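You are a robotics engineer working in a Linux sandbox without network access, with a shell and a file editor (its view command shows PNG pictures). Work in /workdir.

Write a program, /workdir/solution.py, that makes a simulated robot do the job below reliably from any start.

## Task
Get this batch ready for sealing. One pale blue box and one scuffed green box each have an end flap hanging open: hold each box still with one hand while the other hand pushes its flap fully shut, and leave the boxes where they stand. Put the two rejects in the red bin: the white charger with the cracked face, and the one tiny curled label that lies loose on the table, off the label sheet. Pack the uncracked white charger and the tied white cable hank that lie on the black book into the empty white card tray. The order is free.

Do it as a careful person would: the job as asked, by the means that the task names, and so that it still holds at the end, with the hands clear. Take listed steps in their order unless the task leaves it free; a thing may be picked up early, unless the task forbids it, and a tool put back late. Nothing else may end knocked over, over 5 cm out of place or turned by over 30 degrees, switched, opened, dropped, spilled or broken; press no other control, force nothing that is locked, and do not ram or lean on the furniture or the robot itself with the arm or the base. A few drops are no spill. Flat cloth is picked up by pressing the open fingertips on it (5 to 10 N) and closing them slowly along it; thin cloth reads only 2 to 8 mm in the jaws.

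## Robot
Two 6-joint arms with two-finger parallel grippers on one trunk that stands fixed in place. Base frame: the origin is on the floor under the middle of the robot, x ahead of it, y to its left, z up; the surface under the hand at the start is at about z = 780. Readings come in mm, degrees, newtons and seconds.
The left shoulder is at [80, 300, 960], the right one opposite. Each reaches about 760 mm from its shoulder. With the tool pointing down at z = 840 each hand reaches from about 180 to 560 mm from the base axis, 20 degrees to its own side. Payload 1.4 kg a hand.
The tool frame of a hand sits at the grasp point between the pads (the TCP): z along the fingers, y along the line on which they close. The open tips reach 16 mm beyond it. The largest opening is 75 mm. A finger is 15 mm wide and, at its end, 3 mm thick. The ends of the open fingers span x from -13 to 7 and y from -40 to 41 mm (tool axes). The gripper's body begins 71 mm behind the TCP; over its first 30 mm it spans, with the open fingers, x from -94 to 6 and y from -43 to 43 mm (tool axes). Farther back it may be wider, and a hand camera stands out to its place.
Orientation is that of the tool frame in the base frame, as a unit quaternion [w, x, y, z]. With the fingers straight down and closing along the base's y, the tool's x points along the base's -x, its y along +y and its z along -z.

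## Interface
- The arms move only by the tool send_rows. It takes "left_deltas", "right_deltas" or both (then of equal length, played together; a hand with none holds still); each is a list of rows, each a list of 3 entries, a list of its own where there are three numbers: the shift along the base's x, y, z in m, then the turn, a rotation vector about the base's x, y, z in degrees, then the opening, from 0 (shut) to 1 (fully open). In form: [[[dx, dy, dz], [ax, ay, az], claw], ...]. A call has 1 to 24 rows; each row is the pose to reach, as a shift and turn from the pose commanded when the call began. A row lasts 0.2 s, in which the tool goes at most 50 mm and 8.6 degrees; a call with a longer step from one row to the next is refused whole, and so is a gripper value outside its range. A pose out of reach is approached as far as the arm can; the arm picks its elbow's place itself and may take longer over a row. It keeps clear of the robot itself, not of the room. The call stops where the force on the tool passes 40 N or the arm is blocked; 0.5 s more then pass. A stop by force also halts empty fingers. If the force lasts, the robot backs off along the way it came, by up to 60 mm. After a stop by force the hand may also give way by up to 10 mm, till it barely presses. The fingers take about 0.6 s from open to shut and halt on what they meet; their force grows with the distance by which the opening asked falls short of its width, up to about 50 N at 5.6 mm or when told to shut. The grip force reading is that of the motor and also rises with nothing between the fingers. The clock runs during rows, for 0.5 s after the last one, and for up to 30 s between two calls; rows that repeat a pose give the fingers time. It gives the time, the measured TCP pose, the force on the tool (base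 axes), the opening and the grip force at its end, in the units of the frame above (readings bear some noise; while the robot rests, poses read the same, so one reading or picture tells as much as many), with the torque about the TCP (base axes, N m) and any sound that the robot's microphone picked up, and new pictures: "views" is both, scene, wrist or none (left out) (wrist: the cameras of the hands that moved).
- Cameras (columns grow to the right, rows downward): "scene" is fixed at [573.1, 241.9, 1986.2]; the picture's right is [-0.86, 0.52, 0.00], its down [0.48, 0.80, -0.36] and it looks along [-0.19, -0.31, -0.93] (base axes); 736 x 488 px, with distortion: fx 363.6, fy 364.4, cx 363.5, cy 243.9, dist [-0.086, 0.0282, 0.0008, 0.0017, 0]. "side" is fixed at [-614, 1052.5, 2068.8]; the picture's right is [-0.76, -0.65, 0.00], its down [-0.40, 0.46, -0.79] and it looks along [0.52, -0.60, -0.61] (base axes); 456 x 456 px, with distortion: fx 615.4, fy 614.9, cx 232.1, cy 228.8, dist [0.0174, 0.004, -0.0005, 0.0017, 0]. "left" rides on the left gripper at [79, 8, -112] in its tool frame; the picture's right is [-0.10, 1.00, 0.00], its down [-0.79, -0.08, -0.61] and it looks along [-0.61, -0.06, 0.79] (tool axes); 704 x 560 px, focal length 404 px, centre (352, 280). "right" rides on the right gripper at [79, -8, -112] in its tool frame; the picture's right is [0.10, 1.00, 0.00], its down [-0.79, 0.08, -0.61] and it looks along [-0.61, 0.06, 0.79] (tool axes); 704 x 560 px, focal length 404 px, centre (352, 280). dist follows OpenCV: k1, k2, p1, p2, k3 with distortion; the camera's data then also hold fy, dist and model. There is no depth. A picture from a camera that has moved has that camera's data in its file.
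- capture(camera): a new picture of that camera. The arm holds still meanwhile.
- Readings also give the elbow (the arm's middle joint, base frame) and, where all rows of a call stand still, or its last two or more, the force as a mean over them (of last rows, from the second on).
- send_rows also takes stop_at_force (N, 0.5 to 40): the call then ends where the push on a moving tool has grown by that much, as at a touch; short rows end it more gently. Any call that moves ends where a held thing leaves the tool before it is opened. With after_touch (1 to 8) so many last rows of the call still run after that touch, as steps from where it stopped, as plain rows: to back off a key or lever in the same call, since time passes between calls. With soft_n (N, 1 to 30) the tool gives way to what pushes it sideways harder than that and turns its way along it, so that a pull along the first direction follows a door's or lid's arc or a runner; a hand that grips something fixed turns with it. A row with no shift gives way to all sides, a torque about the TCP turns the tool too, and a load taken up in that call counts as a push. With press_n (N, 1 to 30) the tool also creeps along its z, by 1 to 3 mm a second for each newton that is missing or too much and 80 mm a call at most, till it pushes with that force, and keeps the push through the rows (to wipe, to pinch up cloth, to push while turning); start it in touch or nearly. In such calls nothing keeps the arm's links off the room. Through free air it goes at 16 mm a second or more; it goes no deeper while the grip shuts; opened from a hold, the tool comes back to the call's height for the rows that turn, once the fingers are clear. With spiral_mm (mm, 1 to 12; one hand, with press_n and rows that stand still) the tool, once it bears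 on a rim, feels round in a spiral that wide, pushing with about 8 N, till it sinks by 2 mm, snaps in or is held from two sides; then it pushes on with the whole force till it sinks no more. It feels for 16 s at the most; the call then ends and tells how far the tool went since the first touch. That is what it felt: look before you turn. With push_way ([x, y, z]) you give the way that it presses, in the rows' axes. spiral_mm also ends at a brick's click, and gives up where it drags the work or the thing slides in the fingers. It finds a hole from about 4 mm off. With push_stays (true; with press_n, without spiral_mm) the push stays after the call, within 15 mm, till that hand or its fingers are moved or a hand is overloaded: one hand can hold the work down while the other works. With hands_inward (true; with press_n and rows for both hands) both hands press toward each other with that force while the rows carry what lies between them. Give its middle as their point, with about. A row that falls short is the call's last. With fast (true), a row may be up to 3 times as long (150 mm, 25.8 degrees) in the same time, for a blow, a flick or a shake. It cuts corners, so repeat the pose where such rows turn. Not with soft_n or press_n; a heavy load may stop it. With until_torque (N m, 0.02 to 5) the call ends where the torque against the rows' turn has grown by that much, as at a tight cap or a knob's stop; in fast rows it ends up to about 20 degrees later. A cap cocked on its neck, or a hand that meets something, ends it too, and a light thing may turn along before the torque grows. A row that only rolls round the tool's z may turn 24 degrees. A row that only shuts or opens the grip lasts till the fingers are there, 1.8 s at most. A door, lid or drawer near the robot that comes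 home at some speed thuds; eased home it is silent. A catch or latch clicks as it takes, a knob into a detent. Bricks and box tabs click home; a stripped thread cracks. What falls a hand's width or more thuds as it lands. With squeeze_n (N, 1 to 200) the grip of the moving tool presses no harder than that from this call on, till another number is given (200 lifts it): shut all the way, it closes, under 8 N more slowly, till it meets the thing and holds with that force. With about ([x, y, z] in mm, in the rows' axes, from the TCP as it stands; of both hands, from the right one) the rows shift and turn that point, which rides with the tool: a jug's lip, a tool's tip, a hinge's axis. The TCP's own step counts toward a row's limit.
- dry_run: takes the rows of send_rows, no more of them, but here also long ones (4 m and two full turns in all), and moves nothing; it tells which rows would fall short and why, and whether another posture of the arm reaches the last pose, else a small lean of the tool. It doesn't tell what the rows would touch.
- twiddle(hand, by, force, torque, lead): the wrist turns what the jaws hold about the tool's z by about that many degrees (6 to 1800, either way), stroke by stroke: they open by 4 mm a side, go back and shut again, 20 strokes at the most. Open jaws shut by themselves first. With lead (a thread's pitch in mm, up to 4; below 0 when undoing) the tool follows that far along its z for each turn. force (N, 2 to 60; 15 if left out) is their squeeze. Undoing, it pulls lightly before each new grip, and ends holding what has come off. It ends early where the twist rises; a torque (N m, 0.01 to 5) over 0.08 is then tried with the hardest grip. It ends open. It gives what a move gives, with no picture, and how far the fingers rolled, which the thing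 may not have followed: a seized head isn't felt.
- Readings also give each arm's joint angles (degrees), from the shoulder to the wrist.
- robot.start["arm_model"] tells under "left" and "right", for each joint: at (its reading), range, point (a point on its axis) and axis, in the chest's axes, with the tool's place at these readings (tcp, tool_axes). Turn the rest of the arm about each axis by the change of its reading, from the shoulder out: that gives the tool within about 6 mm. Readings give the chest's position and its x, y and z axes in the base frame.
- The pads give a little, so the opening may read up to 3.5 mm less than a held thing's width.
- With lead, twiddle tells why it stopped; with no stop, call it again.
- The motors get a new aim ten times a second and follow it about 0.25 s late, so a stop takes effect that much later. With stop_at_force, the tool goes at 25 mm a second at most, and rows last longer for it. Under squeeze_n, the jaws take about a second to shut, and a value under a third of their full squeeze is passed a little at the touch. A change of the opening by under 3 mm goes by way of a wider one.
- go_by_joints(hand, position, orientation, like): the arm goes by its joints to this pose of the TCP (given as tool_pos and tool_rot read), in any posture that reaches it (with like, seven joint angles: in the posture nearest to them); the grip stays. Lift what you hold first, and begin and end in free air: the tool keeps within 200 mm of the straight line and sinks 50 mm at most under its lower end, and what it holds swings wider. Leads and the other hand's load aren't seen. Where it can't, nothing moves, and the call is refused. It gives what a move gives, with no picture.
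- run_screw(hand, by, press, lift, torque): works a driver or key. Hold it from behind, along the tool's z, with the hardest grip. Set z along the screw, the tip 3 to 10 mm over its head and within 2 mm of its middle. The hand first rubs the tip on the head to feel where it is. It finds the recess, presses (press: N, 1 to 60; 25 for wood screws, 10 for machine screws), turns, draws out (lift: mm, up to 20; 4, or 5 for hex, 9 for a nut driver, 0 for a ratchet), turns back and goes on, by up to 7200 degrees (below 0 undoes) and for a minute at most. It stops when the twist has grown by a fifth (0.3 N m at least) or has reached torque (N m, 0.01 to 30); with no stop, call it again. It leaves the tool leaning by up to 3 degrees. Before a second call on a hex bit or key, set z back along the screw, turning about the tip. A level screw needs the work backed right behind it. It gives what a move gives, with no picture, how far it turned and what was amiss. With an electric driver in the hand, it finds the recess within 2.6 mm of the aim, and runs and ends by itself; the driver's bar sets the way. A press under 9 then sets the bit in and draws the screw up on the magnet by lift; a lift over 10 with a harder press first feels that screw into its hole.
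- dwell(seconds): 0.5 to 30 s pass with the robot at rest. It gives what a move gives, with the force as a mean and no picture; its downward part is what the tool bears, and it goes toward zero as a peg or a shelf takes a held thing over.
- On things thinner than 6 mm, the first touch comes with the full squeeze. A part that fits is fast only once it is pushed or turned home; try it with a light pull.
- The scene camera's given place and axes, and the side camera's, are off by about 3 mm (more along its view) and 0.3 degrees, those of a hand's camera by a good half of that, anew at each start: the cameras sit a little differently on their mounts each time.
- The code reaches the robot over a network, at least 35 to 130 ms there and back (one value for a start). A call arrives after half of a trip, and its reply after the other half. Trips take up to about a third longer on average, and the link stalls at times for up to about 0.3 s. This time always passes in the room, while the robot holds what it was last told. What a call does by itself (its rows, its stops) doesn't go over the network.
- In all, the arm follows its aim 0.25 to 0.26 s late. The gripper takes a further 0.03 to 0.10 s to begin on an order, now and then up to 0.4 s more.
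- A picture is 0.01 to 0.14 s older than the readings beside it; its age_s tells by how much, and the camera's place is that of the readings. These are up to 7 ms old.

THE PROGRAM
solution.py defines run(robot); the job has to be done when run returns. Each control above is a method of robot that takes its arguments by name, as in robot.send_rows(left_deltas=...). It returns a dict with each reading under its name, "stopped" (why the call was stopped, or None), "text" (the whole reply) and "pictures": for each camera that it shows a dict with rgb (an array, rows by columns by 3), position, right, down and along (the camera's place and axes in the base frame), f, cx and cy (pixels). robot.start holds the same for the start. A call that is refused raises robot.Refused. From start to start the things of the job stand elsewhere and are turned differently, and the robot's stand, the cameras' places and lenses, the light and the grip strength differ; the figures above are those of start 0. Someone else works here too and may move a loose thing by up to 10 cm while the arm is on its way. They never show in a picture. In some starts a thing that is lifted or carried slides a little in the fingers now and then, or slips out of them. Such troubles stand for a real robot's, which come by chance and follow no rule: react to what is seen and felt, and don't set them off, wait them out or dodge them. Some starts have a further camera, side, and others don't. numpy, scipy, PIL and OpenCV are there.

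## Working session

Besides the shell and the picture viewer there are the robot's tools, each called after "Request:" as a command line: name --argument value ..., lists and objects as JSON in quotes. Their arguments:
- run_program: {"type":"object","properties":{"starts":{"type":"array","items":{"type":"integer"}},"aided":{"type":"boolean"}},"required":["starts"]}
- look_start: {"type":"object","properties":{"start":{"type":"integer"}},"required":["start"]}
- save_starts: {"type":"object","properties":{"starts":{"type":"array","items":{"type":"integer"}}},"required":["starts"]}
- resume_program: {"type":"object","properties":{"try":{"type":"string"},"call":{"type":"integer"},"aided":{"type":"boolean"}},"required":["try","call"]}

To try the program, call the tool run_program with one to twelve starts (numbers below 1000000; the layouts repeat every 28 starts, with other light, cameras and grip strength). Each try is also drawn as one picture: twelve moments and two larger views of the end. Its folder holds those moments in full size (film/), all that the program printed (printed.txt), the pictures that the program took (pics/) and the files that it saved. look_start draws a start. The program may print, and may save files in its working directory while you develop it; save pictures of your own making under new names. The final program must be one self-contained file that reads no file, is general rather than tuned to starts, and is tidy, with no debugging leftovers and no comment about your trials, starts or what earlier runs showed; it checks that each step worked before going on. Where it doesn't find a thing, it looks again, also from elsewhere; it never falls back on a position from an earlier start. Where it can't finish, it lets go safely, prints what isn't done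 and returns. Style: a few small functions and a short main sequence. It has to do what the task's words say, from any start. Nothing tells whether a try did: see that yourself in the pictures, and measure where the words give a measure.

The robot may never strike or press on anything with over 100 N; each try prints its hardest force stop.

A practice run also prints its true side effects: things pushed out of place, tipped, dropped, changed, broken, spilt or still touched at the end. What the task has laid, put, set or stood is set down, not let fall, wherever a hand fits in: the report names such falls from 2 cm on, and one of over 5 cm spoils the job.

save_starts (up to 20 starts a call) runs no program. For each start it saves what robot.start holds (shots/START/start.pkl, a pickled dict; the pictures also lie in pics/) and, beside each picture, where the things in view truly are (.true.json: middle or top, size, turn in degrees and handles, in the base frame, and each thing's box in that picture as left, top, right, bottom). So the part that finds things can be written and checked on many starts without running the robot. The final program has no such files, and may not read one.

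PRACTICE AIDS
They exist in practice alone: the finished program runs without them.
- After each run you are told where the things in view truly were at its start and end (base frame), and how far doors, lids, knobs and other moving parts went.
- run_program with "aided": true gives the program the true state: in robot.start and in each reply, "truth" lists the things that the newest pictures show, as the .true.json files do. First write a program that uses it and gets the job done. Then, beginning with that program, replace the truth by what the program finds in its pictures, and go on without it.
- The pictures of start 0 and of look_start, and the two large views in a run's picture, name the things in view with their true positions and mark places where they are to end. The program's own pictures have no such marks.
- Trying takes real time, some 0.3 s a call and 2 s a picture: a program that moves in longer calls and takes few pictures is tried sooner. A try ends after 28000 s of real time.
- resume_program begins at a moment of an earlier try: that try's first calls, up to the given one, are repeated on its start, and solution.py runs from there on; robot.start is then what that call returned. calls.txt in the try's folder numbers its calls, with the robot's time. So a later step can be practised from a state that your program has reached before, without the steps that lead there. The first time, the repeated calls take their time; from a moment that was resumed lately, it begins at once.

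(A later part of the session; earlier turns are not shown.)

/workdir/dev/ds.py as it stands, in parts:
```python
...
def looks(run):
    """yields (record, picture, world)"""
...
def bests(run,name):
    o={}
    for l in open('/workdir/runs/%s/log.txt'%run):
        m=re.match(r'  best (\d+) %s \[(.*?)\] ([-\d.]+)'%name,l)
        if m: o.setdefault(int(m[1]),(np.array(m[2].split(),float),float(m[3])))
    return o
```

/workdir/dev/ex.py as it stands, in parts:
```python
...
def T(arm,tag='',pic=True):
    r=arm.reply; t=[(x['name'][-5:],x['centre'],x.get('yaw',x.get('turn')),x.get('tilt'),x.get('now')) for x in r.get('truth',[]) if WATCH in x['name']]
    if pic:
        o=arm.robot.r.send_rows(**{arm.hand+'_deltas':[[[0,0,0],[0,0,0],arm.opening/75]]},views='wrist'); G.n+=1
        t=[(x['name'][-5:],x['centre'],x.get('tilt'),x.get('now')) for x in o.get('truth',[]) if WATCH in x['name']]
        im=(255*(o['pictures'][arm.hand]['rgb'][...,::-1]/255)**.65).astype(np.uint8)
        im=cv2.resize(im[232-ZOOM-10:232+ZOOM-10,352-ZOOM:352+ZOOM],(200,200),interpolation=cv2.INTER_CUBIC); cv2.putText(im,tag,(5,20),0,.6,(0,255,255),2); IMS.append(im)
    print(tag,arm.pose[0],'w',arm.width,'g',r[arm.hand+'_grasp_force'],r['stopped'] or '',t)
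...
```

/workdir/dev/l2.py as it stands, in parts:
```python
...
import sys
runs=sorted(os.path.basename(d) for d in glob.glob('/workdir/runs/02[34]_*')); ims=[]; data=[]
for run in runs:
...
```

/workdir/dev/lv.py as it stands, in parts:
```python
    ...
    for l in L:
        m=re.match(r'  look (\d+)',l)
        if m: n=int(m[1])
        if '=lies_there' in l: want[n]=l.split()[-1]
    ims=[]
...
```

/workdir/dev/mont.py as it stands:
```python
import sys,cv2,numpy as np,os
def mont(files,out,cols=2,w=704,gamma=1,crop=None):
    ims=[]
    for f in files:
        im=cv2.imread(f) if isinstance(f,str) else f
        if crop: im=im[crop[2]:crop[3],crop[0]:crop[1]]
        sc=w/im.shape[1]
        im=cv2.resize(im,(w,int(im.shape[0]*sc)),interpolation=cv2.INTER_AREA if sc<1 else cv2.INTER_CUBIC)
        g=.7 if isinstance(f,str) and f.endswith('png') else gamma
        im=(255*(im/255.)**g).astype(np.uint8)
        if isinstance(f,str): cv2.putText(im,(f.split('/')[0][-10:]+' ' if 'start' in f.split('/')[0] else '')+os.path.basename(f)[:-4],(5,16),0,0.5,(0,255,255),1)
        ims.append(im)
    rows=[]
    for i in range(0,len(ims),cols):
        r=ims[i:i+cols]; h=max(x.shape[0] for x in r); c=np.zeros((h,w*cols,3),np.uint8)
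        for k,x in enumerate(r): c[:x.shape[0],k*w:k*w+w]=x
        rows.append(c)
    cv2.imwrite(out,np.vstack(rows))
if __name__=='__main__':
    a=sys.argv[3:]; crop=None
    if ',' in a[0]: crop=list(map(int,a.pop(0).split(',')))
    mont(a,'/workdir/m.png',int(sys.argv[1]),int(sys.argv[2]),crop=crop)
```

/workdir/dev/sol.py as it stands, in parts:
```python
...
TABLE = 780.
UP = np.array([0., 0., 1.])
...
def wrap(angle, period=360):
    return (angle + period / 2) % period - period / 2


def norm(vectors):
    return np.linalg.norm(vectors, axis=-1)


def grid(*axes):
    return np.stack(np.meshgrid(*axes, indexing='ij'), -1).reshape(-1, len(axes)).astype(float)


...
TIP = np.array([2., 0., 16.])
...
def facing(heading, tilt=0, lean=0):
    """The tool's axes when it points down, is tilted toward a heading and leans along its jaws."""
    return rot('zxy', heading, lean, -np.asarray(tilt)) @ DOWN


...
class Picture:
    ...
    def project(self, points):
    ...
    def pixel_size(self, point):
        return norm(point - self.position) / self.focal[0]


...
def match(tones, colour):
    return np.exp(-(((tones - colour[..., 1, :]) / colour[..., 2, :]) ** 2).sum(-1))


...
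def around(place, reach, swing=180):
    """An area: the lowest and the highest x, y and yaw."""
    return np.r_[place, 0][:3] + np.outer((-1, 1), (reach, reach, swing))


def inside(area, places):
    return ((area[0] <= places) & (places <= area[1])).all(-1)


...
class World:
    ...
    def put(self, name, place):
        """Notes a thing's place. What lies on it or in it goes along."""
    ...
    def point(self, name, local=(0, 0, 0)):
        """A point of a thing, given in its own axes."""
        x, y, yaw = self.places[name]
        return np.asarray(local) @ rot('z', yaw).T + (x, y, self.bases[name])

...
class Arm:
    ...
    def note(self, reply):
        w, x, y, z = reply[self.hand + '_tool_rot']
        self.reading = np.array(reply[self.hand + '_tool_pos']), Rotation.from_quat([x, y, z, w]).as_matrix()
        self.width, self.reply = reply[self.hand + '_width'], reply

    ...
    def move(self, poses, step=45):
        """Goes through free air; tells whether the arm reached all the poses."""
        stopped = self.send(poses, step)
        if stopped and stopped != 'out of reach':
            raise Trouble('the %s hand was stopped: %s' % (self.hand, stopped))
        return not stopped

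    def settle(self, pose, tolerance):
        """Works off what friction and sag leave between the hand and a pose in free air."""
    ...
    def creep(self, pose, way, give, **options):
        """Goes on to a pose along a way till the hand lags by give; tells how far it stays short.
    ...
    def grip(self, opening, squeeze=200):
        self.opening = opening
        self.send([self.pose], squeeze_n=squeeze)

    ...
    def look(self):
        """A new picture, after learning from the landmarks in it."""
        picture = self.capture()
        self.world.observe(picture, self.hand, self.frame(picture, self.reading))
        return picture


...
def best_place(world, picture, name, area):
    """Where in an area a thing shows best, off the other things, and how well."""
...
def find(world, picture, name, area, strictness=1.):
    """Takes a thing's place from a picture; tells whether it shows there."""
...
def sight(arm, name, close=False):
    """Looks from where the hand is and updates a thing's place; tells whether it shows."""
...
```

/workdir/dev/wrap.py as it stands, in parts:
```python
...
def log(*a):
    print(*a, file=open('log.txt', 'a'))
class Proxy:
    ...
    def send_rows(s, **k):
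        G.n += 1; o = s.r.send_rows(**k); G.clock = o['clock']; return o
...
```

```bash
cd /workdir/dev; cat > b.py <<'E'
def body(robot,left,arm,world):
    print(world.places['label'])
    axes=facing(world.places['label'][2]+90+25,-12,0); p=world.point('label',(0,-2,0))-axes@TIP
    def at(w,h):
        tips=grid((-4,6),(-w/2-2,w/2+2),[16])@axes.T+p
        return p+(TABLE+h-tips[:,2].min())*UP,axes
    arm.opening=26
    arm.move([at(26,30)],15); arm.settle(at(26,24),3); sight(arm,'label',True); print(world.places['label']); p=world.point('label',(0,-2,0))-axes@TIP
    arm.creep(at(26,12),-UP,28); arm.creep(at(26,6),-UP,28); arm.creep(at(26,1),-UP,28); T(arm,'at')
    arm.grip(0,2); T(arm,'shut')
    arm.move([at(12,25)],5); T(arm,'lift')
    arm.move([(at(12,100)[0]+(-20,20,0),axes)],8); T(arm,'lift')
    arm.move([(at(12,100)[0]+(20,-60,0),facing(-40,20)),(at(12,100)[0]+(-20,20,0),axes)],40); T(arm,'swing')
    arm.move([at(12,15)],10); arm.grip(20); T(arm,'open')
E
python3 ex.py 024_start28 39 b.py
```

```text
(no output)
```

Request:
resume_program --try "024_start28" --call 38 --aided true

```text
start 28: the program ran to its end; ended at 130 s after 19 calls; force stops 0; side effects: none; picture: runs/030_start28/film.png
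truly, at the start (base frame, mm): unsealed speaker box middle [470.0, -110.0, 811.0], turned -90.0 degrees; flap of the unsealed speaker box middle [379.0, -110.0, 801.0], turned to 51.4 degrees (shut 0.0, open 70.0); scuffed charger box middle [320.0, 60.0, 799.0], turned 0.0 degrees; flap of the scuffed charger box middle [320.0, -28.0, 802.0], turned to 47.6 degrees (shut 0.0, open 70.0); cracked wall charger middle [515.0, -309.0, 793.0], turned 35.0 degrees; curled stray label middle [380.0, -250.0, 780.0], turned -90.0 degrees; wall charger middle [469.0, 406.0, 806.0], turned 160.0 degrees; card tray inside top [490.0, 137.0, 782.0], turned -175.0 degrees; tied cable hank middle [422.0, 338.0, 801.0], turned -87.0 degrees; curled stray label end middle [374.0, -250.0, 784.0], turned to -64.0 degrees (shut 0.0, open 90.0); tally book middle [450.0, 370.0, 786.0], turned 0.0 degrees; rear flap of the scuffed charger box middle [320.0, 134.0, 796.0], turned to 0.0 degrees (shut 0.0, open 70.0); card tray middle [490.0, 137.0, 793.0], turned -175.0 degrees; flap of the sealed speaker box marked f middle [608.0, -331.0, 874.0], turned to -0.0 degrees (shut 0.0, open 70.0); reject bin middle [381.0, -509.0, 842.0], turned 39.0 degrees; pocket speaker middle [476.0, -110.0, 805.0], turned -90.0 degrees
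truly, at the end (base frame, mm): unsealed speaker box middle [470.0, -110.0, 811.0], turned -90.0 degrees; flap of the unsealed speaker box middle [379.0, -110.0, 801.0], turned to 51.4 degrees (shut 0.0, open 70.0); scuffed charger box middle [320.0, 60.0, 799.0], turned 0.0 degrees; flap of the scuffed charger box middle [320.0, -28.0, 802.0], turned to 47.6 degrees (shut 0.0, open 70.0); cracked wall charger middle [515.0, -309.0, 793.0], turned 35.0 degrees; reject bin top [381.0, -509.0, 784.0], turned 39.0 degrees; curled stray label middle [373.0, -239.0, 780.0], turned -156.0 degrees; wall charger middle [469.0, 406.0, 806.0], turned 160.0 degrees; card tray inside top [490.0, 137.0, 782.0], turned -175.0 degrees; tied cable hank middle [422.0, 338.0, 801.0], turned -87.0 degrees; curled stray label end middle [371.0, -235.0, 784.0], turned to -89.9 degrees (shut 0.0, open 90.0); pocket speaker middle [476.0, -110.0, 805.0], turned -90.0 degrees; flap of the sealed charger box marked b middle [598.0, -219.0, 799.0], turned to 0.0 degrees (shut 0.0, open 70.0); flap of the sealed charger box marked c middle [602.0, -221.0, 832.0], turned to 0.0 degrees (shut 0.0, open 70.0); flap of the sealed speaker box marked d middle [609.0, -330.0, 812.0], turned to 0.0 degrees (shut 0.0, open 70.0); flap of the sealed speaker box marked f middle [608.0, -331.0, 874.0], turned to -0.0 degrees (shut 0.0, open 70.0)
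truly, parts that move: flap of the unsealed speaker box turns from 0 (shut) to 70 (open) degrees: 51.4 at the start, 51.4 to 51.4 on the way, 51.4 at the end; flap of the scuffed charger box turns from 0 (shut) to 70 (open) degrees: 47.6 at the start, 47.6 to 47.6 on the way, 47.6 at the end; curled stray label end turns from 0 (shut) to 90 (open) degrees: -64 at the start, -90.1 to -64 on the way, -89.9 at the end; rear flap of the scuffed charger box turns from 0 (shut) to 70 (open) degrees: 0 at the start, 0 to 0 on the way, 0 at the end; flap of the sealed speaker box marked f turns from 0 (shut) to 70 (open) degrees: -0 at the start, -0 to -0 on the way, -0 at the end; flap of the sealed charger box marked c turns from 0 (shut) to 70 (open) degrees: 0 at the start, 0 to 0 on the way, 0 at the end; flap of the sealed speaker box marked d turns from 0 (shut) to 70 (open) degrees: 0 at the start, 0 to 0 on the way, 0 at the end; seal end of the loosely sealed speaker box turns from 0 (shut) to 90 (open) degrees: 22 at the start, 22 to 22 on the way, 22 at the end
[ 373.3 -246.9  -90.9]
[ 373.7 -246.4  -90.4]
at [ 375.7 -243.7  796.7] w 26.2 g 0.0  [('label', [380.0, -250.0, 780.0], 0, None), ('l end', [374.0, -250.0, 784.0], None, -64.0)]
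shut [ 376.2 -244.2  797. ] w 0.0 g 6.1  [('label', [376.0, -254.0, 780.0], 1, None)]
lift [ 371.8 -245.3  812.8] w 0.0 g 5.7  [('label', [371.0, -255.0, 795.0], 0, None)]
lift [ 358.8 -225.1  896.7] w 0.0 g 6.5  [('label', [358.0, -235.0, 880.0], 1, None)]
swing [ 357.2 -223.4  902.1] w 0.0 g 5.9  [('label', [357.0, -233.0, 886.0], 3, None)]
open [ 377.5 -239.4  814.1] w 20.0 g 0.1  [('label', [373.0, -239.0, 780.0], 0, None), ('l end', [371.0, -235.0, 784.0], None, -89.9)]
```

```bash
cd /workdir; cp $(ls -d runs/*_start28 | tail -1)/x.png m.png
```

```text
(no output)
```

View /workdir/m.png

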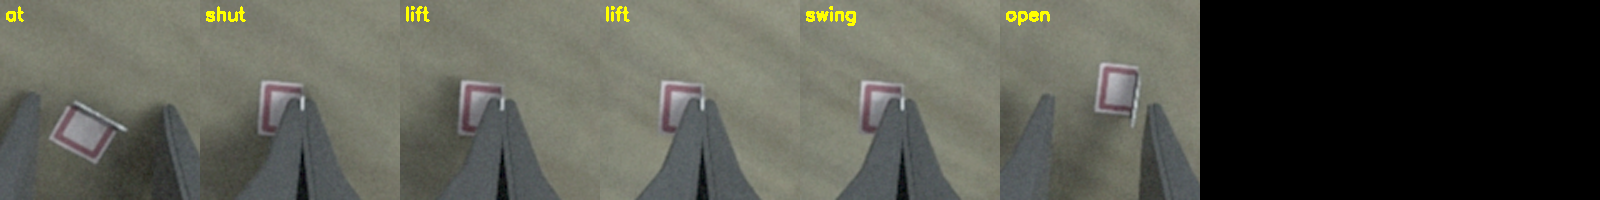

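```bash
cd /workdir/dev; cat > b.py <<'E'
def body(robot,left,arm,world):
    def cycle(skew,sq,wait):
        world.put('label',world.places['label']); head=wrap(world.places['label'][2]+90+skew,180)
        axes=facing(head,0,0); p=world.point('label',(0,-2,0))-axes@TIP
        def at(w,h):
            tips=grid((-4,6),(-w/2-2,w/2+2),[16])@axes.T+p
            return p+(TABLE+h-tips[:,2].min())*UP,axes
        arm.opening=26
        arm.move([at(26,40)],15); arm.settle(at(26,24),3); sight(arm,'label',True); print(world.places['label']); p=world.point('label',(0,-2,0))-axes@TIP
        arm.creep(at(26,12),-UP,28); arm.creep(at(26,6),-UP,28); arm.creep(at(26,1.5),-UP,28); T(arm,'at')
        arm.grip(0,sq); T(arm,'shut')
        arm.move([at(12,30)],5); robot.r.dwell(seconds=wait); T(arm,'lift')
        arm.creep(at(12,5),-UP,28); arm.grip(20); T(arm,'open'); arm.move([at(12,40)],5); T(arm,'up')
        find(world,arm.look(),'label',around(p[:2],30),.5)
    cycle(-70,2,20); cycle(-70,200,20)
    rows=[[[0,0,z/1000],[0,0,0],.3] for z in (40,40,0,0,40,40,0,0,40,40,0,0)]
    arm.note(robot.r.send_rows(right_deltas=rows,fast=True)); T(arm,'shake')
    arm.note(robot.r.dwell(seconds=20)); T(arm,'wait')
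E
python3 ex.py 024_start28 39 b.py
```

```text
(no output)
```

Request:
resume_program --try "024_start28" --call 38 --aided true

```text
start 28: the program ran to its end; ended at 214 s after 45 calls; force stops 0; side effects: none; picture: runs/031_start28/film.png
truly, at the start (base frame, mm): unsealed speaker box middle [470.0, -110.0, 811.0], turned -90.0 degrees; flap of the unsealed speaker box middle [379.0, -110.0, 801.0], turned to 51.4 degrees (shut 0.0, open 70.0); scuffed charger box middle [320.0, 60.0, 799.0], turned 0.0 degrees; flap of the scuffed charger box middle [320.0, -28.0, 802.0], turned to 47.6 degrees (shut 0.0, open 70.0); cracked wall charger middle [515.0, -309.0, 793.0], turned 35.0 degrees; curled stray label middle [380.0, -250.0, 780.0], turned -90.0 degrees; wall charger middle [469.0, 406.0, 806.0], turned 160.0 degrees; card tray inside top [490.0, 137.0, 782.0], turned -175.0 degrees; tied cable hank middle [422.0, 338.0, 801.0], turned -87.0 degrees; curled stray label end middle [374.0, -250.0, 784.0], turned to -64.0 degrees (shut 0.0, open 90.0); tally book middle [450.0, 370.0, 786.0], turned 0.0 degrees; rear flap of the scuffed charger box middle [320.0, 134.0, 796.0], turned to 0.0 degrees (shut 0.0, open 70.0); card tray middle [490.0, 137.0, 793.0], turned -175.0 degrees; flap of the sealed speaker box marked f middle [608.0, -331.0, 874.0], turned to -0.0 degrees (shut 0.0, open 70.0); reject bin middle [381.0, -509.0, 842.0], turned 39.0 degrees; pocket speaker middle [476.0, -110.0, 805.0], turned -90.0 degrees
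truly, at the end (base frame, mm): unsealed speaker box middle [470.0, -110.0, 811.0], turned -90.0 degrees; flap of the unsealed speaker box middle [379.0, -110.0, 801.0], turned to 51.4 degrees (shut 0.0, open 70.0); scuffed charger box middle [320.0, 60.0, 799.0], turned 0.0 degrees; flap of the scuffed charger box middle [320.0, -28.0, 802.0], turned to 47.6 degrees (shut 0.0, open 70.0); cracked wall charger middle [515.0, -309.0, 793.0], turned 35.0 degrees; curled stray label middle [381.0, -253.0, 780.0], turned -54.0 degrees; wall charger middle [469.0, 406.0, 806.0], turned 160.0 degrees; card tray inside top [490.0, 137.0, 782.0], turned -175.0 degrees; tied cable hank middle [422.0, 338.0, 801.0], turned -87.0 degrees; pocket speaker middle [476.0, -110.0, 805.0], turned -90.0 degrees; seal label middle [596.0, -219.0, 811.0], turned 97.0 degrees; seal label middle [598.0, -208.0, 820.0], turned -83.0 degrees; flap of the sealed charger box marked c middle [602.0, -221.0, 832.0], turned to 0.0 degrees (shut 0.0, open 70.0); flap of the sealed charger box marked b middle [598.0, -219.0, 799.0], turned to 0.0 degrees (shut 0.0, open 70.0); seal end of the sealed charger box marked b middle [601.0, -219.0, 816.0], turned to 90.3 degrees (shut 0.0, open 90.0); flap of the sealed speaker box marked d middle [609.0, -330.0, 812.0], turned to 0.0 degrees (shut 0.0, open 70.0)
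truly, parts that move: flap of the unsealed speaker box turns from 0 (shut) to 70 (open) degrees: 51.4 at the start, 51.4 to 51.4 on the way, 51.4 at the end; flap of the scuffed charger box turns from 0 (shut) to 70 (open) degrees: 47.6 at the start, 47.6 to 47.6 on the way, 47.6 at the end; curled stray label end turns from 0 (shut) to 90 (open) degrees: -64 at the start, -93.1 to -64 on the way, -87.6 at the end; rear flap of the scuffed charger box turns from 0 (shut) to 70 (open) degrees: 0 at the start, 0 to 0 on the way, 0 at the end; flap of the sealed speaker box marked f turns from 0 (shut) to 70 (open) degrees: -0 at the start, -0 to -0 on the way, -0 at the end; flap of the sealed charger box marked b turns from 0 (shut) to 70 (open) degrees: 0 at the start, 0 to 0 on the way, 0 at the end; flap of the sealed charger box marked c turns from 0 (shut) to 70 (open) degrees: 0 at the start, 0 to 0 on the way, 0 at the end; flap of the sealed speaker box marked d turns from 0 (shut) to 70 (open) degrees: 0 at the start, 0 to 0 on the way, 0 at the end
[ 373.3 -245.5  -90. ]
at [ 370.6 -247.6  797.9] w 26.2 g 0.0  [('label', [380.0, -250.0, 780.0], 0, None), ('l end', [374.0, -250.0, 784.0], None, -64.0)]
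shut [ 373.2 -248.3  797.2] w 0.0 g 29.6  [('label', [380.0, -250.0, 781.0], 1, None)]
lift [ 364.6 -247.8  818.6] w 0.0 g 29.6  [('label', [371.0, -249.0, 802.0], 3, None)]
open [ 376.9 -247.   801.1] w 20.0 g 0.1  [('label', [379.0, -250.0, 780.0], 0, None), ('l end', [375.0, -251.0, 785.0], None, -88.9)]
up [ 367.4 -247.2  828. ] w 20.0 g 0.0  [('label', [379.0, -250.0, 780.0], 0, None), ('l end', [375.0, -251.0, 785.0], None, -88.9)]
[ 372.4 -246.9  -70.9]
at [ 370.2 -248.9  796.5] w 26.0 g 0.2  [('label', [379.0, -250.0, 780.0], 0, None), ('l end', [375.0, -251.0, 785.0], None, -88.9)]
shut [ 369.4 -248.8  795.4] w 0.0 g 46.5  [('label', [375.0, -251.0, 781.0], 1, None)]
lift [ 368.4 -249.7  820.3] w 0.0 g 46.3  []
open [ 377.7 -248.7  801.9] w 20.0 g 0.0  [('label', [381.0, -253.0, 780.0], 0, None), ('l end', [377.0, -256.0, 785.0], None, -87.6)]
up [ 365.9 -249.6  826.6] w 20.0 g 0.0  [('label', [381.0, -253.0, 780.0], 0, None), ('l end', [377.0, -256.0, 785.0], None, -87.6)]
shake [ 373.2 -249.5  838.4] w 22.3 g 0.1  [('label', [381.0, -253.0, 780.0], 0, None)]
wait [ 371.3 -250.1  836.4] w 19.6 g 0.1  [('label', [381.0, -253.0, 780.0], 0, None)]
```

```bash
cd /workdir; cp $(ls -d runs/*_start28 | tail -1)/x.png m.png
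```

```text
(no output)
```

View /workdir/m.png

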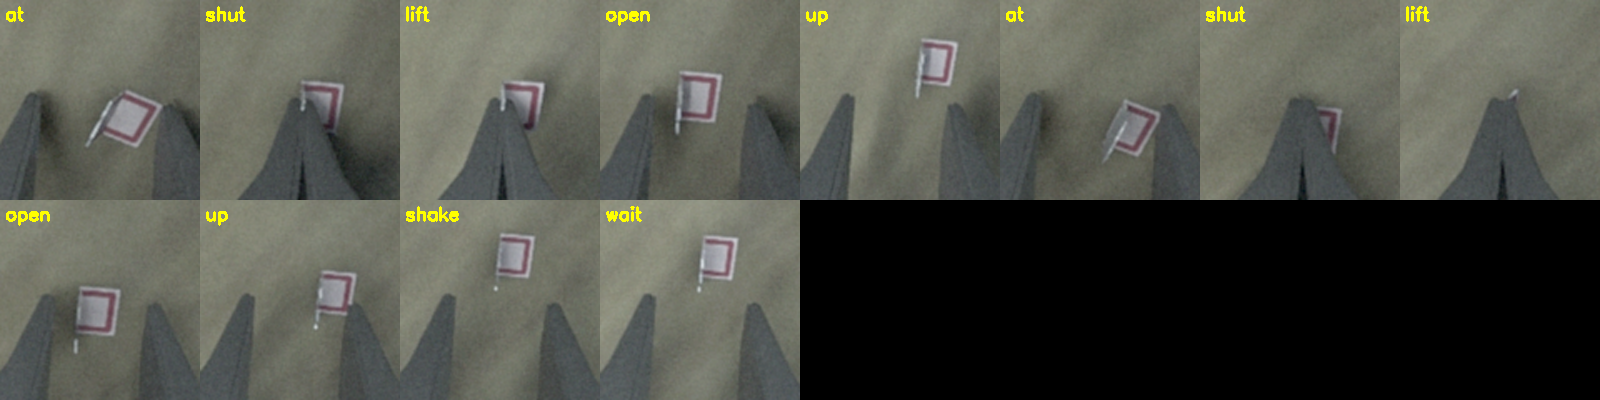

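```bash
cd /workdir/runs; for d in 014_start1 015_start1 016_start1 017_start1; do echo == $d; ls $d | head -20 | tr '\n' ' '; cut -c1-220 $d/printed.txt | head -24; tail -22 $d/solution.py | cut -c1-160 | head -30; done 2>&1 | head -150
```

```text
== 014_start1
calls.txt film film.png pics printed.txt solution.py x.png start [ 472.7 -299.5  795.5] w 20.0 g 0.4 F [1.0, 0.6, 2.2]  [('label', [480.0, -300.0, 780.0], 0, None), ('l end', [474.0, -300.0, 784.0], None, -64.3)]
o10 [ 475.4 -298.9  795.5] w 10.0 g 0.3 F [-1.0, 0.9, 1.2]  [('label', [480.0, -300.0, 780.0], 0, None), ('l end', [474.0, -300.0, 784.0], None, -65.6)]
o6 [ 475.6 -299.2  795.5] w 5.4 g 0.1 F [-2.8, 0.1, 1.0]  [('label', [480.0, -300.0, 780.0], 0, None), ('l end', [475.0, -300.0, 785.0], None, -87.5)]
o3 [ 478.6 -299.8  795.6] w 12.2 g 0.1 F [-7.2, -0.3, 1.1]  [('label', [480.0, -300.0, 780.0], 0, None), ('l end', [476.0, -300.0, 785.0], None, -90.5)]
o1.5 [ 478.2 -298.7  796.5] w 1.9 g 0.1 F [0.0, -0.2, 1.9]  [('label', [484.0, -300.0, 780.0], 0, None), ('l end', [479.0, -300.0, 785.0], None, -90.3)]
o0.4 [ 479.9 -298.4  796.3] w 0.0 g 51.6 F [-1.7, 0.5, 1.7]  [('label', [486.0, -299.0, 781.0], 3, None)]
up [ 473.9 -299.   814.2] w 0.0 g 52.3 F [0.2, 0.4, -1.0]  []
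up [ 474.6 -299.3  824.1] w 0.0 g 52.0 F [1.9, 0.9, -2.7]  []
up [ 473.6 -299.4  834. ] w 0.0 g 52.3 F [-0.6, -0.1, -1.9]  []
up [ 475.  -299.3  843.8] w 0.0 g 52.6 F [0.0, -0.2, -3.0]  []
shut [ 475.1 -299.2  843.8] w 0.0 g 52.0 F [0.4, -0.3, -2.4]  []
dn [ 478.6 -298.4  841.7] w 0.0 g 52.1 F [2.9, 1.0, 1.0]  []
dn [ 479.2 -298.9  836.5] w 0.0 g 52.1 F [2.7, 1.1, 2.4]  []
dn [ 479.4 -298.7  827.7] w 0.0 g 52.1 F [-0.2, 0.6, 1.8]  [('l end', [481.0, -301.0, 815.0], None, 5.6)]
open [ 478.9 -298.7  826.7] w 15.9 g 0.0 F [1.2, 1.2, 2.2]  [('label', [481.0, -293.0, 780.0], 180, None), ('l end', [489.0, -291.0, 781.0], None, 4.6)]
up [ 473.7 -299.1  832.8] w 15.9 g 0.0 F [-0.7, -0.2, -3.5]  [('label', [481.0, -293.0, 780.0], 180, None), ('l end', [489.0, -291.0, 781.0], None, 4.6)]
    def rows(s, rows, tag='', pic=True, **k):
        r=s.r.send_rows(**{s.h+'_deltas':rows},views='wrist' if pic else 'none',**k); s.last=r
        T=[(t['name'][-5:],t['centre'],t.get('tilt'),t.get('now')) for t in r.get('truth',[]) if 'stray' in t['name']]
        print(tag,np.array(r[s.h+'_tool_pos']),'w',r[s.h+'_width'],'g',r[s.h+'_grasp_force'],'F',r[s.h+'_ft_force'],r['stopped'] or '',T)
        if pic:
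            im=(255*(r['pictures'][s.h]['rgb'][...,::-1]/255)**.65).astype(np.uint8)
            im=cv2.resize(im[232-70:232+50,352-60:352+60],(200,200),interpolation=cv2.INTER_CUBIC); cv2.putText(im,tag,(5,20),0,.6,(0,255,255),2); s.ims.append(
        return r
    def done(s,cols=8):
        ims=s.ims+[np.zeros_like(s.ims[0])]*(-len(s.ims)%cols)
        cv2.imwrite('x.png',np.vstack([np.hstack(ims[i:i+cols]) for i in range(0,len(ims),cols)]))
def run(robot):
    x=X(robot)
    x.go(tag='start')
    for o in (10,6,3,1.5,.4): x.go(o=o,tag='o%g'%o,hold=1)
    x.go((0,0,30),n=4,tag='up')
    for i in range(3): x.go((0,0,10),tag='up')
    x.go(o=0,tag='shut')
    for i in range(3): x.go((0,0,-10),tag='dn')
    x.go(o=16,tag='open')
    x.go((0,0,20),n=2,tag='up')
    x.done()
== 015_start1
calls.txt film film.png pics printed.txt solution.py x.png start [ 571.6 -613.6  802.8] w 0.0 g 51.3 F [-0.9, 1.4, 1.3]  [('label', [578.0, -617.0, 790.0], 166, None)]
o4 [ 572.8 -613.7  802.9] w 4.1 g 0.1 F [-1.4, 0.1, 1.3]  [('label', [579.0, -617.0, 787.0], 137, None), ('l end', [575.0, -613.0, 795.0], None, 22.6)]
o16 [ 572.8 -614.2  802.8] w 15.9 g 0.1 F [0.1, 0.4, 1.6]  [('label', [581.0, -620.0, 788.0], 145, None), ('l end', [575.0, -616.0, 794.0], None, 23.5)]
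up [ 569.4 -611.7  801.5] w 15.9 g 0.0 F [0.0, 0.6, -1.5]  [('label', [579.0, -618.0, 787.0], 150, None), ('l end', [571.0, -614.0, 789.0], None, 23.2)]
shake [ 570.6 -612.8  809.4] w 15.9 g 0.0 F [7.0, -5.6, -0.5]  [('label', [577.0, -623.0, 791.0], 100, None), ('l end', [571.0, -617.0, 793.0], None, 23.3)]
twist [ 569.7 -614.7  802.8] w 15.9 g 0.0 F [-0.4, -0.9, -1.3]  [('label', [578.0, -624.0, 788.0], 142, None), ('l end', [572.0, -618.0, 789.0], None, 27.7)]
press [ 570.4 -613.3  802.6] w 15.9 g 0.0 F [3.1, -3.3, 0.3] stopped in row 2 (right hand): the force on the tool changed by as much as was asked; the commanded pose now lies on the row's line, as far along as the tool g
up [ 568.1 -611.2  808.3] w 15.9 g 0.0 F [-1.2, 0.9, -2.0]  [('label', [574.0, -623.0, 790.0], 96, None), ('l end', [568.0, -617.0, 791.0], None, 27.0)]
shut [ 569.3 -612.3  812.3] w 0.0 g 43.3 F [1.5, -2.5, -1.1]  [('label', [570.0, -621.0, 793.0], 103, None), ('l end', [573.0, -614.0, 793.0], None, 78.3)]
o16 [ 568.7 -613.2  812.3] w 15.9 g 0.0 F [0.1, -0.3, -0.9]  [('l end', [576.0, -622.0, 794.0], None, 77.8)]
press [ 568.9 -612.2  810.7] w 15.9 g 0.1 F [-1.5, 1.0, -0.3] stopped in row 2 (right hand): the force on the tool changed by as much as was asked; the commanded pose now lies on the row's line, as far along as the tool 
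wipe [ 560.  -603.2  806.2] w 15.9 g 0.1 F [5.4, -4.5, 0.7]  [('label', [567.0, -619.0, 791.0], 106, None)]
up [ 556.4 -601.   810.1] w 15.9 g 0.0 F [0.0, 0.9, -2.1]  [('l end', [563.0, -610.0, 792.0], None, 80.1)]
up [ 556.7 -601.4  827.4] w 15.9 g 0.1 F [-0.2, 0.9, -1.4]  [('l end', [564.0, -611.0, 809.0], None, 80.1)]
        return r
    def done(s,cols=8):
        ims=s.ims+[np.zeros_like(s.ims[0])]*(-len(s.ims)%cols)
        cv2.imwrite('x.png',np.vstack([np.hstack(ims[i:i+cols]) for i in range(0,len(ims),cols)]))
def run(robot):
    x=X(robot)
    x.go(tag='start')
    x.go(o=4,tag='o4',hold=2)
    x.go(o=16,tag='o16',hold=2)
    x.go((0,0,15),n=2,tag='up',hold=2)
    o=x.o
    x.rows([[[0,0,z/1000],[0,0,0],o] for z in (15,0,15,0,15,0,0)],tag='shake',fast=True)
    x.rows([[[0,0,0],[0,0,a],o] for a in (20,0,20,0,20,0,0)],tag='twist',fast=True)
    x.go((0,0,-25),n=8,tag='press',stop_at_force=6)
    x.go((0,0,15),n=2,tag='up',hold=2)
    x.go(o=0,tag='shut',hold=2)
    x.go(o=16,tag='o16',hold=2)
    x.go((0,0,-25),n=8,tag='press',stop_at_force=6)
    x.go((-12,8,-3),n=4,tag='wipe')
    x.go((0,0,15),n=2,tag='up',hold=2)
    x.go((0,0,15),n=2,tag='up',hold=2)
    x.done()
== 016_start1
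calls.txt film film.png pics printed.txt solution.py x.png start [ 571.6 -613.6  802.8] w 0.0 g 51.3 F [-0.9, 1.4, 1.3]  [('label', [578.0, -617.0, 790.0], 166, None)]
o16 [ 572.8 -613.7  802.9] w 15.9 g 0.1 F [-1.4, 0.1, 1.3]  [('label', [580.0, -620.0, 788.0], 133, None), ('l end', [576.0, -617.0, 796.0], None, 22.6)]
down [ 574.6 -614.9  800.5] w 15.9 g 0.2 F [0.3, -0.1, 4.5]  [('label', [582.0, -620.0, 787.0], 149, None), ('l end', [576.0, -618.0, 794.0], None, 43.3)]
down [ 578.3 -617.1  800.3] w 15.9 g 0.0 F [-1.0, 0.0, 6.4]  [('label', [585.0, -621.0, 788.0], 153, None), ('l end', [578.0, -621.0, 793.0], None, 45.4)]
up [ 573.2 -613.1  801.7] w 15.9 g 0.1 F [1.3, -1.8, -0.9]  [('label', [581.0, -619.0, 787.0], 149, None), ('l end', [574.0, -616.0, 790.0], None, 46.2)]
down [ 579.8 -616.8  800.2] w 15.9 g 0.0 F [-0.8, -0.2, 6.4]  [('label', [588.0, -622.0, 788.0], 145, None), ('l end', [580.0, -620.0, 790.0], None, 45.7)]
wipe [ 578.5 -616.4  800.1] w 15.9 g 0.0 F [4.7, -3.0, 4.0]  [('label', [588.0, -623.0, 788.0], 138, None), ('l end', [580.0, -620.0, 791.0], None, 45.8)]
wipe [ 575.5 -614.9  800.1] w 15.9 g 0.1 F [8.2, -6.0, 3.7]  [('label', [585.0, -621.0, 788.0], 134, None), ('l end', [578.0, -619.0, 791.0], None, 45.7)]
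up [ 562.6 -605.8  800.8] w 15.9 g 0.0 F [5.0, -4.5, 0.3]  [('label', [573.0, -612.0, 788.0], 142, None), ('l end', [565.0, -608.0, 790.0], None, 44.6)]
up [ 553.1 -599.6  801.3] w 15.9 g 0.2 F [3.7, -3.1, -0.4]  [('label', [564.0, -609.0, 787.0], 147, None), ('l end', [560.0, -602.0, 790.0], None, 43.7)]
        T=[(t['name'][-5:],t['centre'],t.get('tilt'),t.get('now')) for t in r.get('truth',[]) if 'stray' in t['name']]
        print(tag,np.array(r[s.h+'_tool_pos']),'w',r[s.h+'_width'],'g',r[s.h+'_grasp_force'],'F',r[s.h+'_ft_force'],r['stopped'] or '',T)
        if pic:
            im=(255*(r['pictures'][s.h]['rgb'][...,::-1]/255)**.65).astype(np.uint8)
            im=cv2.resize(im[232-70:232+50,352-60:352+60],(200,200),interpolation=cv2.INTER_CUBIC); cv2.putText(im,tag,(5,20),0,.6,(0,255,255),2); s.ims.append(
        return r
    def done(s,cols=8):
        ims=s.ims+[np.zeros_like(s.ims[0])]*(-len(s.ims)%cols)
        cv2.imwrite('x.png',np.vstack([np.hstack(ims[i:i+cols]) for i in range(0,len(ims),cols)]))
def run(robot):
    x=X(robot)
    x.go(tag='start')
    x.go(o=16,tag='o16',hold=2)
    x.go((0,0,-12),n=4,tag='down',hold=1)
    x.go((0,0,-10),n=4,tag='down',hold=1)
    x.go((0,0,30),n=4,tag='up',hold=1)
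    x.go((0,0,-30),n=4,tag='down',hold=1)
    x.go((-15,10,-5),n=5,tag='wipe',hold=1)
    x.go((-10,6,-5),n=5,tag='wipe',hold=1)
    x.go((0,0,25),n=3,tag='up',hold=2)
    x.go((0,0,15),n=2,tag='up',hold=2)
    x.done(5)
== 017_start1
calls.txt film film.png log.txt looks.pkl pics printed.txt solution.py v005.jpg v008.jpg v011.jpg v014.jpg v017.jpg v023.jpg v026.jpg v029.jpg v031.jpg v036.jpg v038.jpg v040.jpg def run(robot):
    try: _run(Proxy(robot))
    except Exception:
        log(traceback.format_exc()); print(traceback.format_exc()[-600:])
    log('END calls', G.n, 'clock', G.clock, 'cpu %.0f' % time.process_time())
    for l in G.looks:
        if l['arm'] and l['arm']['load']: l['arm']['load'] = tuple(l['arm']['load'])[:3] + (None,)
    pickle.dump(G.looks, open('looks.pkl', 'wb'))
ONLY = None
_attempt = attempt
def attempt(arms, job, *a):
    if ONLY and not any(x in ONLY for x in a if isinstance(x, str)): return None
    return _attempt(arms, job, *a)
ONLY=['label']
def hints(arm, name):
    if name not in G.__dict__:
        setattr(G,name,1); picture = scene_picture(arm.robot, arm.world)[0]; others=set(arm.world.places)-{name}
        yield from [point for point in specks(picture, TABLE_AREA) if not any(arm.world.covers(other, point[None], 8)[0] for other in others)][:3]
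_s=search
def search(arm,name):
    if name not in G.__dict__: park(arm,arm.other)
    _s(arm,name)
```

```bash
cd /workdir/runs; grep -H -A1 LOST 02[1-4]_*/log.txt 01[2-3]*/log.txt | grep -v '^--' | cut -c1-170; cd ../dev; python3 - <<'E'
import json,glob
d=json.load(open(sorted(glob.glob('/workdir/shots/9/pics/*scene.true.json'))[0]))
T=d if isinstance(d,list) else d.get('things',d)
for t in T:
    if any(k in t['name'] for k in('wall charger','hank','stray')): print(t)
E
```

```text
024_start32/log.txt:    50 LOST [ 469.9 -352.4  810.9] 0.0 stopped in row 7 (right hand): the held thing left the tool; the commanded pose is now the measured one 
024_start32/log.txt-!! pick_up right label bin the label slipped from the fingers
024_start37/log.txt:   101 LOST [ 457.4 -355.8  964.4] 0.0 stopped in row 12 (right hand): the held thing left the tool; the commanded pose is now the measured one 
024_start37/log.txt-!! set_down right bin the cracked charger slipped from the fingers
013_start4/log.txt:   239 LOST [506.6 237.2 892.2] 0.0 None t_width: 53.1
013_start4/log.txt-right_grasp_force: 0.1
013_start6/log.txt:   205 LOST [491.9 314.9 893.5] 0.0 stopped in row 15 (left hand): the held thing left the tool; the commanded pose is now the measured one 
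013_start6/log.txt-!! pick_up left charger tray the charger slipped from the fingers
{'name': 'cracked wall charger', 'centre': [547.0, -281.0, 793.0], 'size': [46.0, 70.0, 26.0], 'yaw': 76.0, 'tilt': 0, 'foot_top_z': [780.0, 806.0], 'box': [276, 237, 302, 259]}
{'name': 'curled stray label', 'centre': [480.0, -300.0, 780.0], 'size': [12.0, 9.0, 0.0], 'yaw': -90.0, 'tilt': 0, 'foot_top_z': [780.0, 780.0]}
{'name': 'wall charger', 'centre': [511.0, 366.0, 806.0], 'size': [46.0, 70.0, 26.0], 'yaw': 78.0, 'tilt': 0, 'foot_top_z': [793.0, 819.0], 'box': [430, 405, 459, 430]}
{'name': 'tied cable hank', 'centre': [524.0, 279.0, 801.0], 'size': [26.0, 88.0, 16.0], 'yaw': 174.0, 'tilt': 0, 'foot_top_z': [793.0, 809.0], 'box': [408, 382, 428, 411]}
{'name': 'curled stray label end', 'centre': [474.0, -300.0, 784.0], 'moves': 'turns', 'axis': [0.0, -1.0, 0.0], 'pivot': [476.0, -300.0, 780.0], 'now': -64.0, 'shut_open': [0.0, 90.0]}
```

```bash
cd /workdir; python3 dev/mont.py 3 520 runs/024_start37/v100.jpg runs/024_start37/v102.jpg runs/024_start37/v239.jpg runs/024_start32/v055.jpg runs/024_start32/v070.jpg runs/024_start32/v073.jpg
```

```text
(no output)
```

View /workdir/m.png

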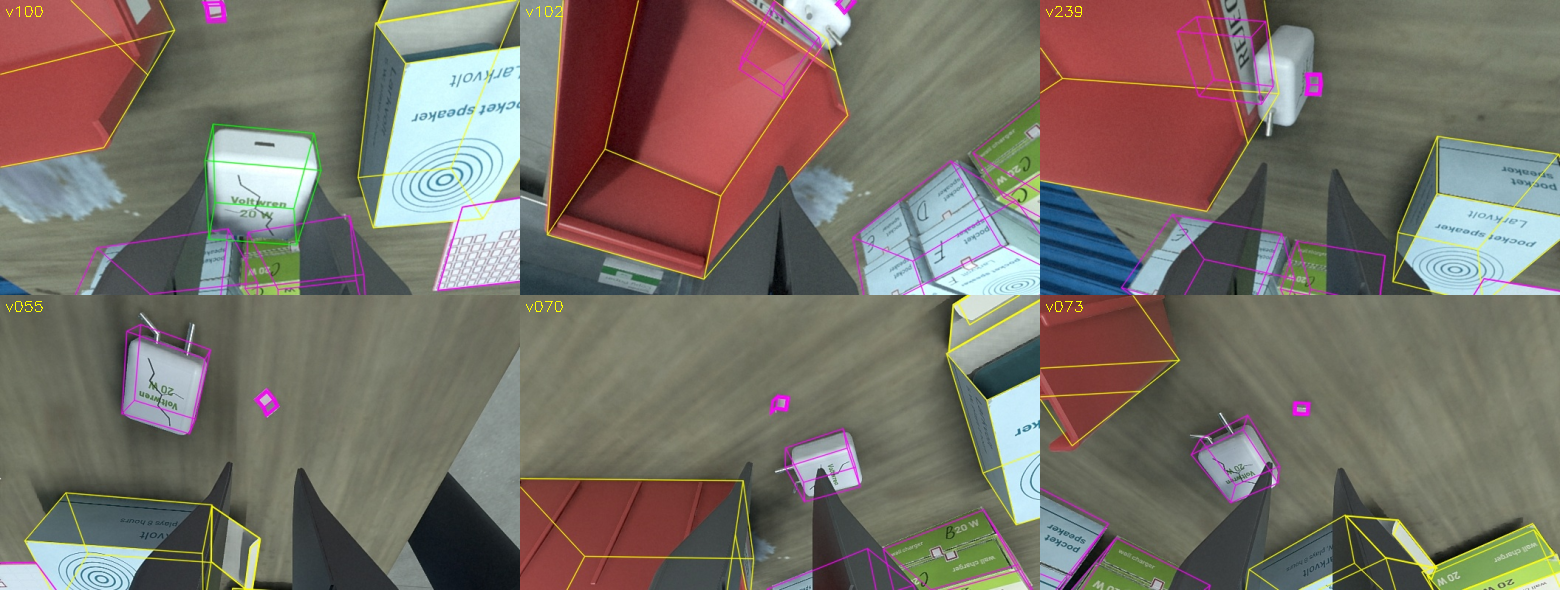

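```bash
cd /workdir/dev; cat > i1.py <<'E'
from ds import *
import sys
runs=sorted(os.path.basename(d) for d in glob.glob('/workdir/runs/02[34]_*')); ims=[]; data=[]
for run in runs:
    T=open('/workdir/runs/%s/log.txt'%run).read(); cur=None; last=None; chk={}; pre={}
    for l in T.split('\n'):
        m=re.match(r'> pick_up \w+ (.*) (bin|tray) @',l)
        if m: cur=m[1]
        m=re.match(r'  look (\d+)',l)
        if m: last=int(m[1])
        if l.startswith('  =lies_there'): chk[last]=cur
    out=[]
    for l,g in looks(run):
        if l['n'] in chk:
            p,W=g(); n=chk[l['n']]
            if n not in W.places: continue
            pl=W.places[n].copy(); data.append((run,l['n'],n,p,W))
            q,sc=best_place(W,p,n,around(pl,25,180)); out.append('%s %.2f d%.0f/%.0f'%(n[:4],sc,norm(q[:2]-pl[:2]),wrap(q[2]-pl[2],180)))
            c=W.point(n,(0,0,10)); u=p.project(c); h=int(70/p.pixel_size(c)); im=(255*(p.rgb[...,::-1]/255)**.75).astype(np.uint8).copy()
            im=cv2.getRectSubPix(im,(2*h,2*h),tuple(map(float,u))); im=cv2.resize(im,(190,190),interpolation=cv2.INTER_AREA); cv2.putText(im,'%s/%d %.2f'%(run[9:],l['n'],sc),(3,12),0,.45,(0,255,255),1); ims.append((n,im))
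    print(run[9:],' | '.join(out),flush=True)
ims=[i for a,i in sorted(ims,key=lambda x:x[0])]; ims+=[0*ims[0]]*(-len(ims)%9)
cv2.imwrite('/workdir/m.png',np.vstack([np.hstack(ims[i:i+9]) for i in range(0,len(ims),9)]))
pickle.dump(data,open('/tmp/inside.pkl','wb'))
E
python3 i1.py
```

```text
29 labe 0.25 d2/-1 | crac 0.35 d4/2 | char 0.45 d5/-3 | hank 0.37 d4/-3
34 labe 0.15 d27/-20 | labe 0.13 d8/-50 | crac 0.38 d7/-8 | crac 0.56 d7/-2 | char 0.50 d2/-1 | hank 0.33 d3/-11
35 labe 0.35 d2/-0 | crac 0.62 d5/2 | char 0.50 d1/-1 | hank 0.38 d4/-8
41 labe 0.27 d9/-6 | crac 0.55 d6/-90 | char 0.44 d8/-7 | char 0.41 d5/-6 | hank 0.37 d4/2
28 labe 0.43 d6/-2 | labe 0.14 d3/52 | crac 0.55 d0/-1 | char 0.46 d29/1 | hank 0.41 d3/-2
30 labe 0.28 d3/2 | crac 0.67 d1/0 | char 0.48 d1/-1 | hank 0.46 d2/0
31 labe 0.15 d25/66 | crac 0.68 d3/-1 | char 0.60 d6/-1 | hank 0.37 d9/1
32 labe 0.27 d5/-87 | crac 0.60 d16/-89 | char 0.53 d7/-1 | hank 0.33 d8/-2
33 labe 0.31 d3/-2 | crac 0.64 d3/1 | char 0.45 d1/0 | hank 0.43 d1/-1
36 labe 0.32 d2/-3 | crac 0.67 d3/0 | char 0.57 d5/2 | hank 0.48 d5/2
37 crac 0.25 d4/89 | char 0.55 d8/-4 | hank 0.31 d1/-11
38 crac 0.71 d11/0 | char 0.53 d1/-2 | hank 0.31 d11/7
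39 labe 0.09 d25/60 | crac 0.65 d3/2 | char 0.59 d4/-0 | hank 0.38 d5/3
40 labe 0.19 d6/-6 | crac 0.74 d5/1 | char 0.47 d2/0 | hank 0.42 d5/-5
42 crac 0.70 d4/1 | char 0.57 d1/6 | hank 0.30 d20/4
43 labe 0.25 d5/37 | crac 0.54 d4/1 | char 0.59 d3/-1 | hank 0.34 d9/1
```

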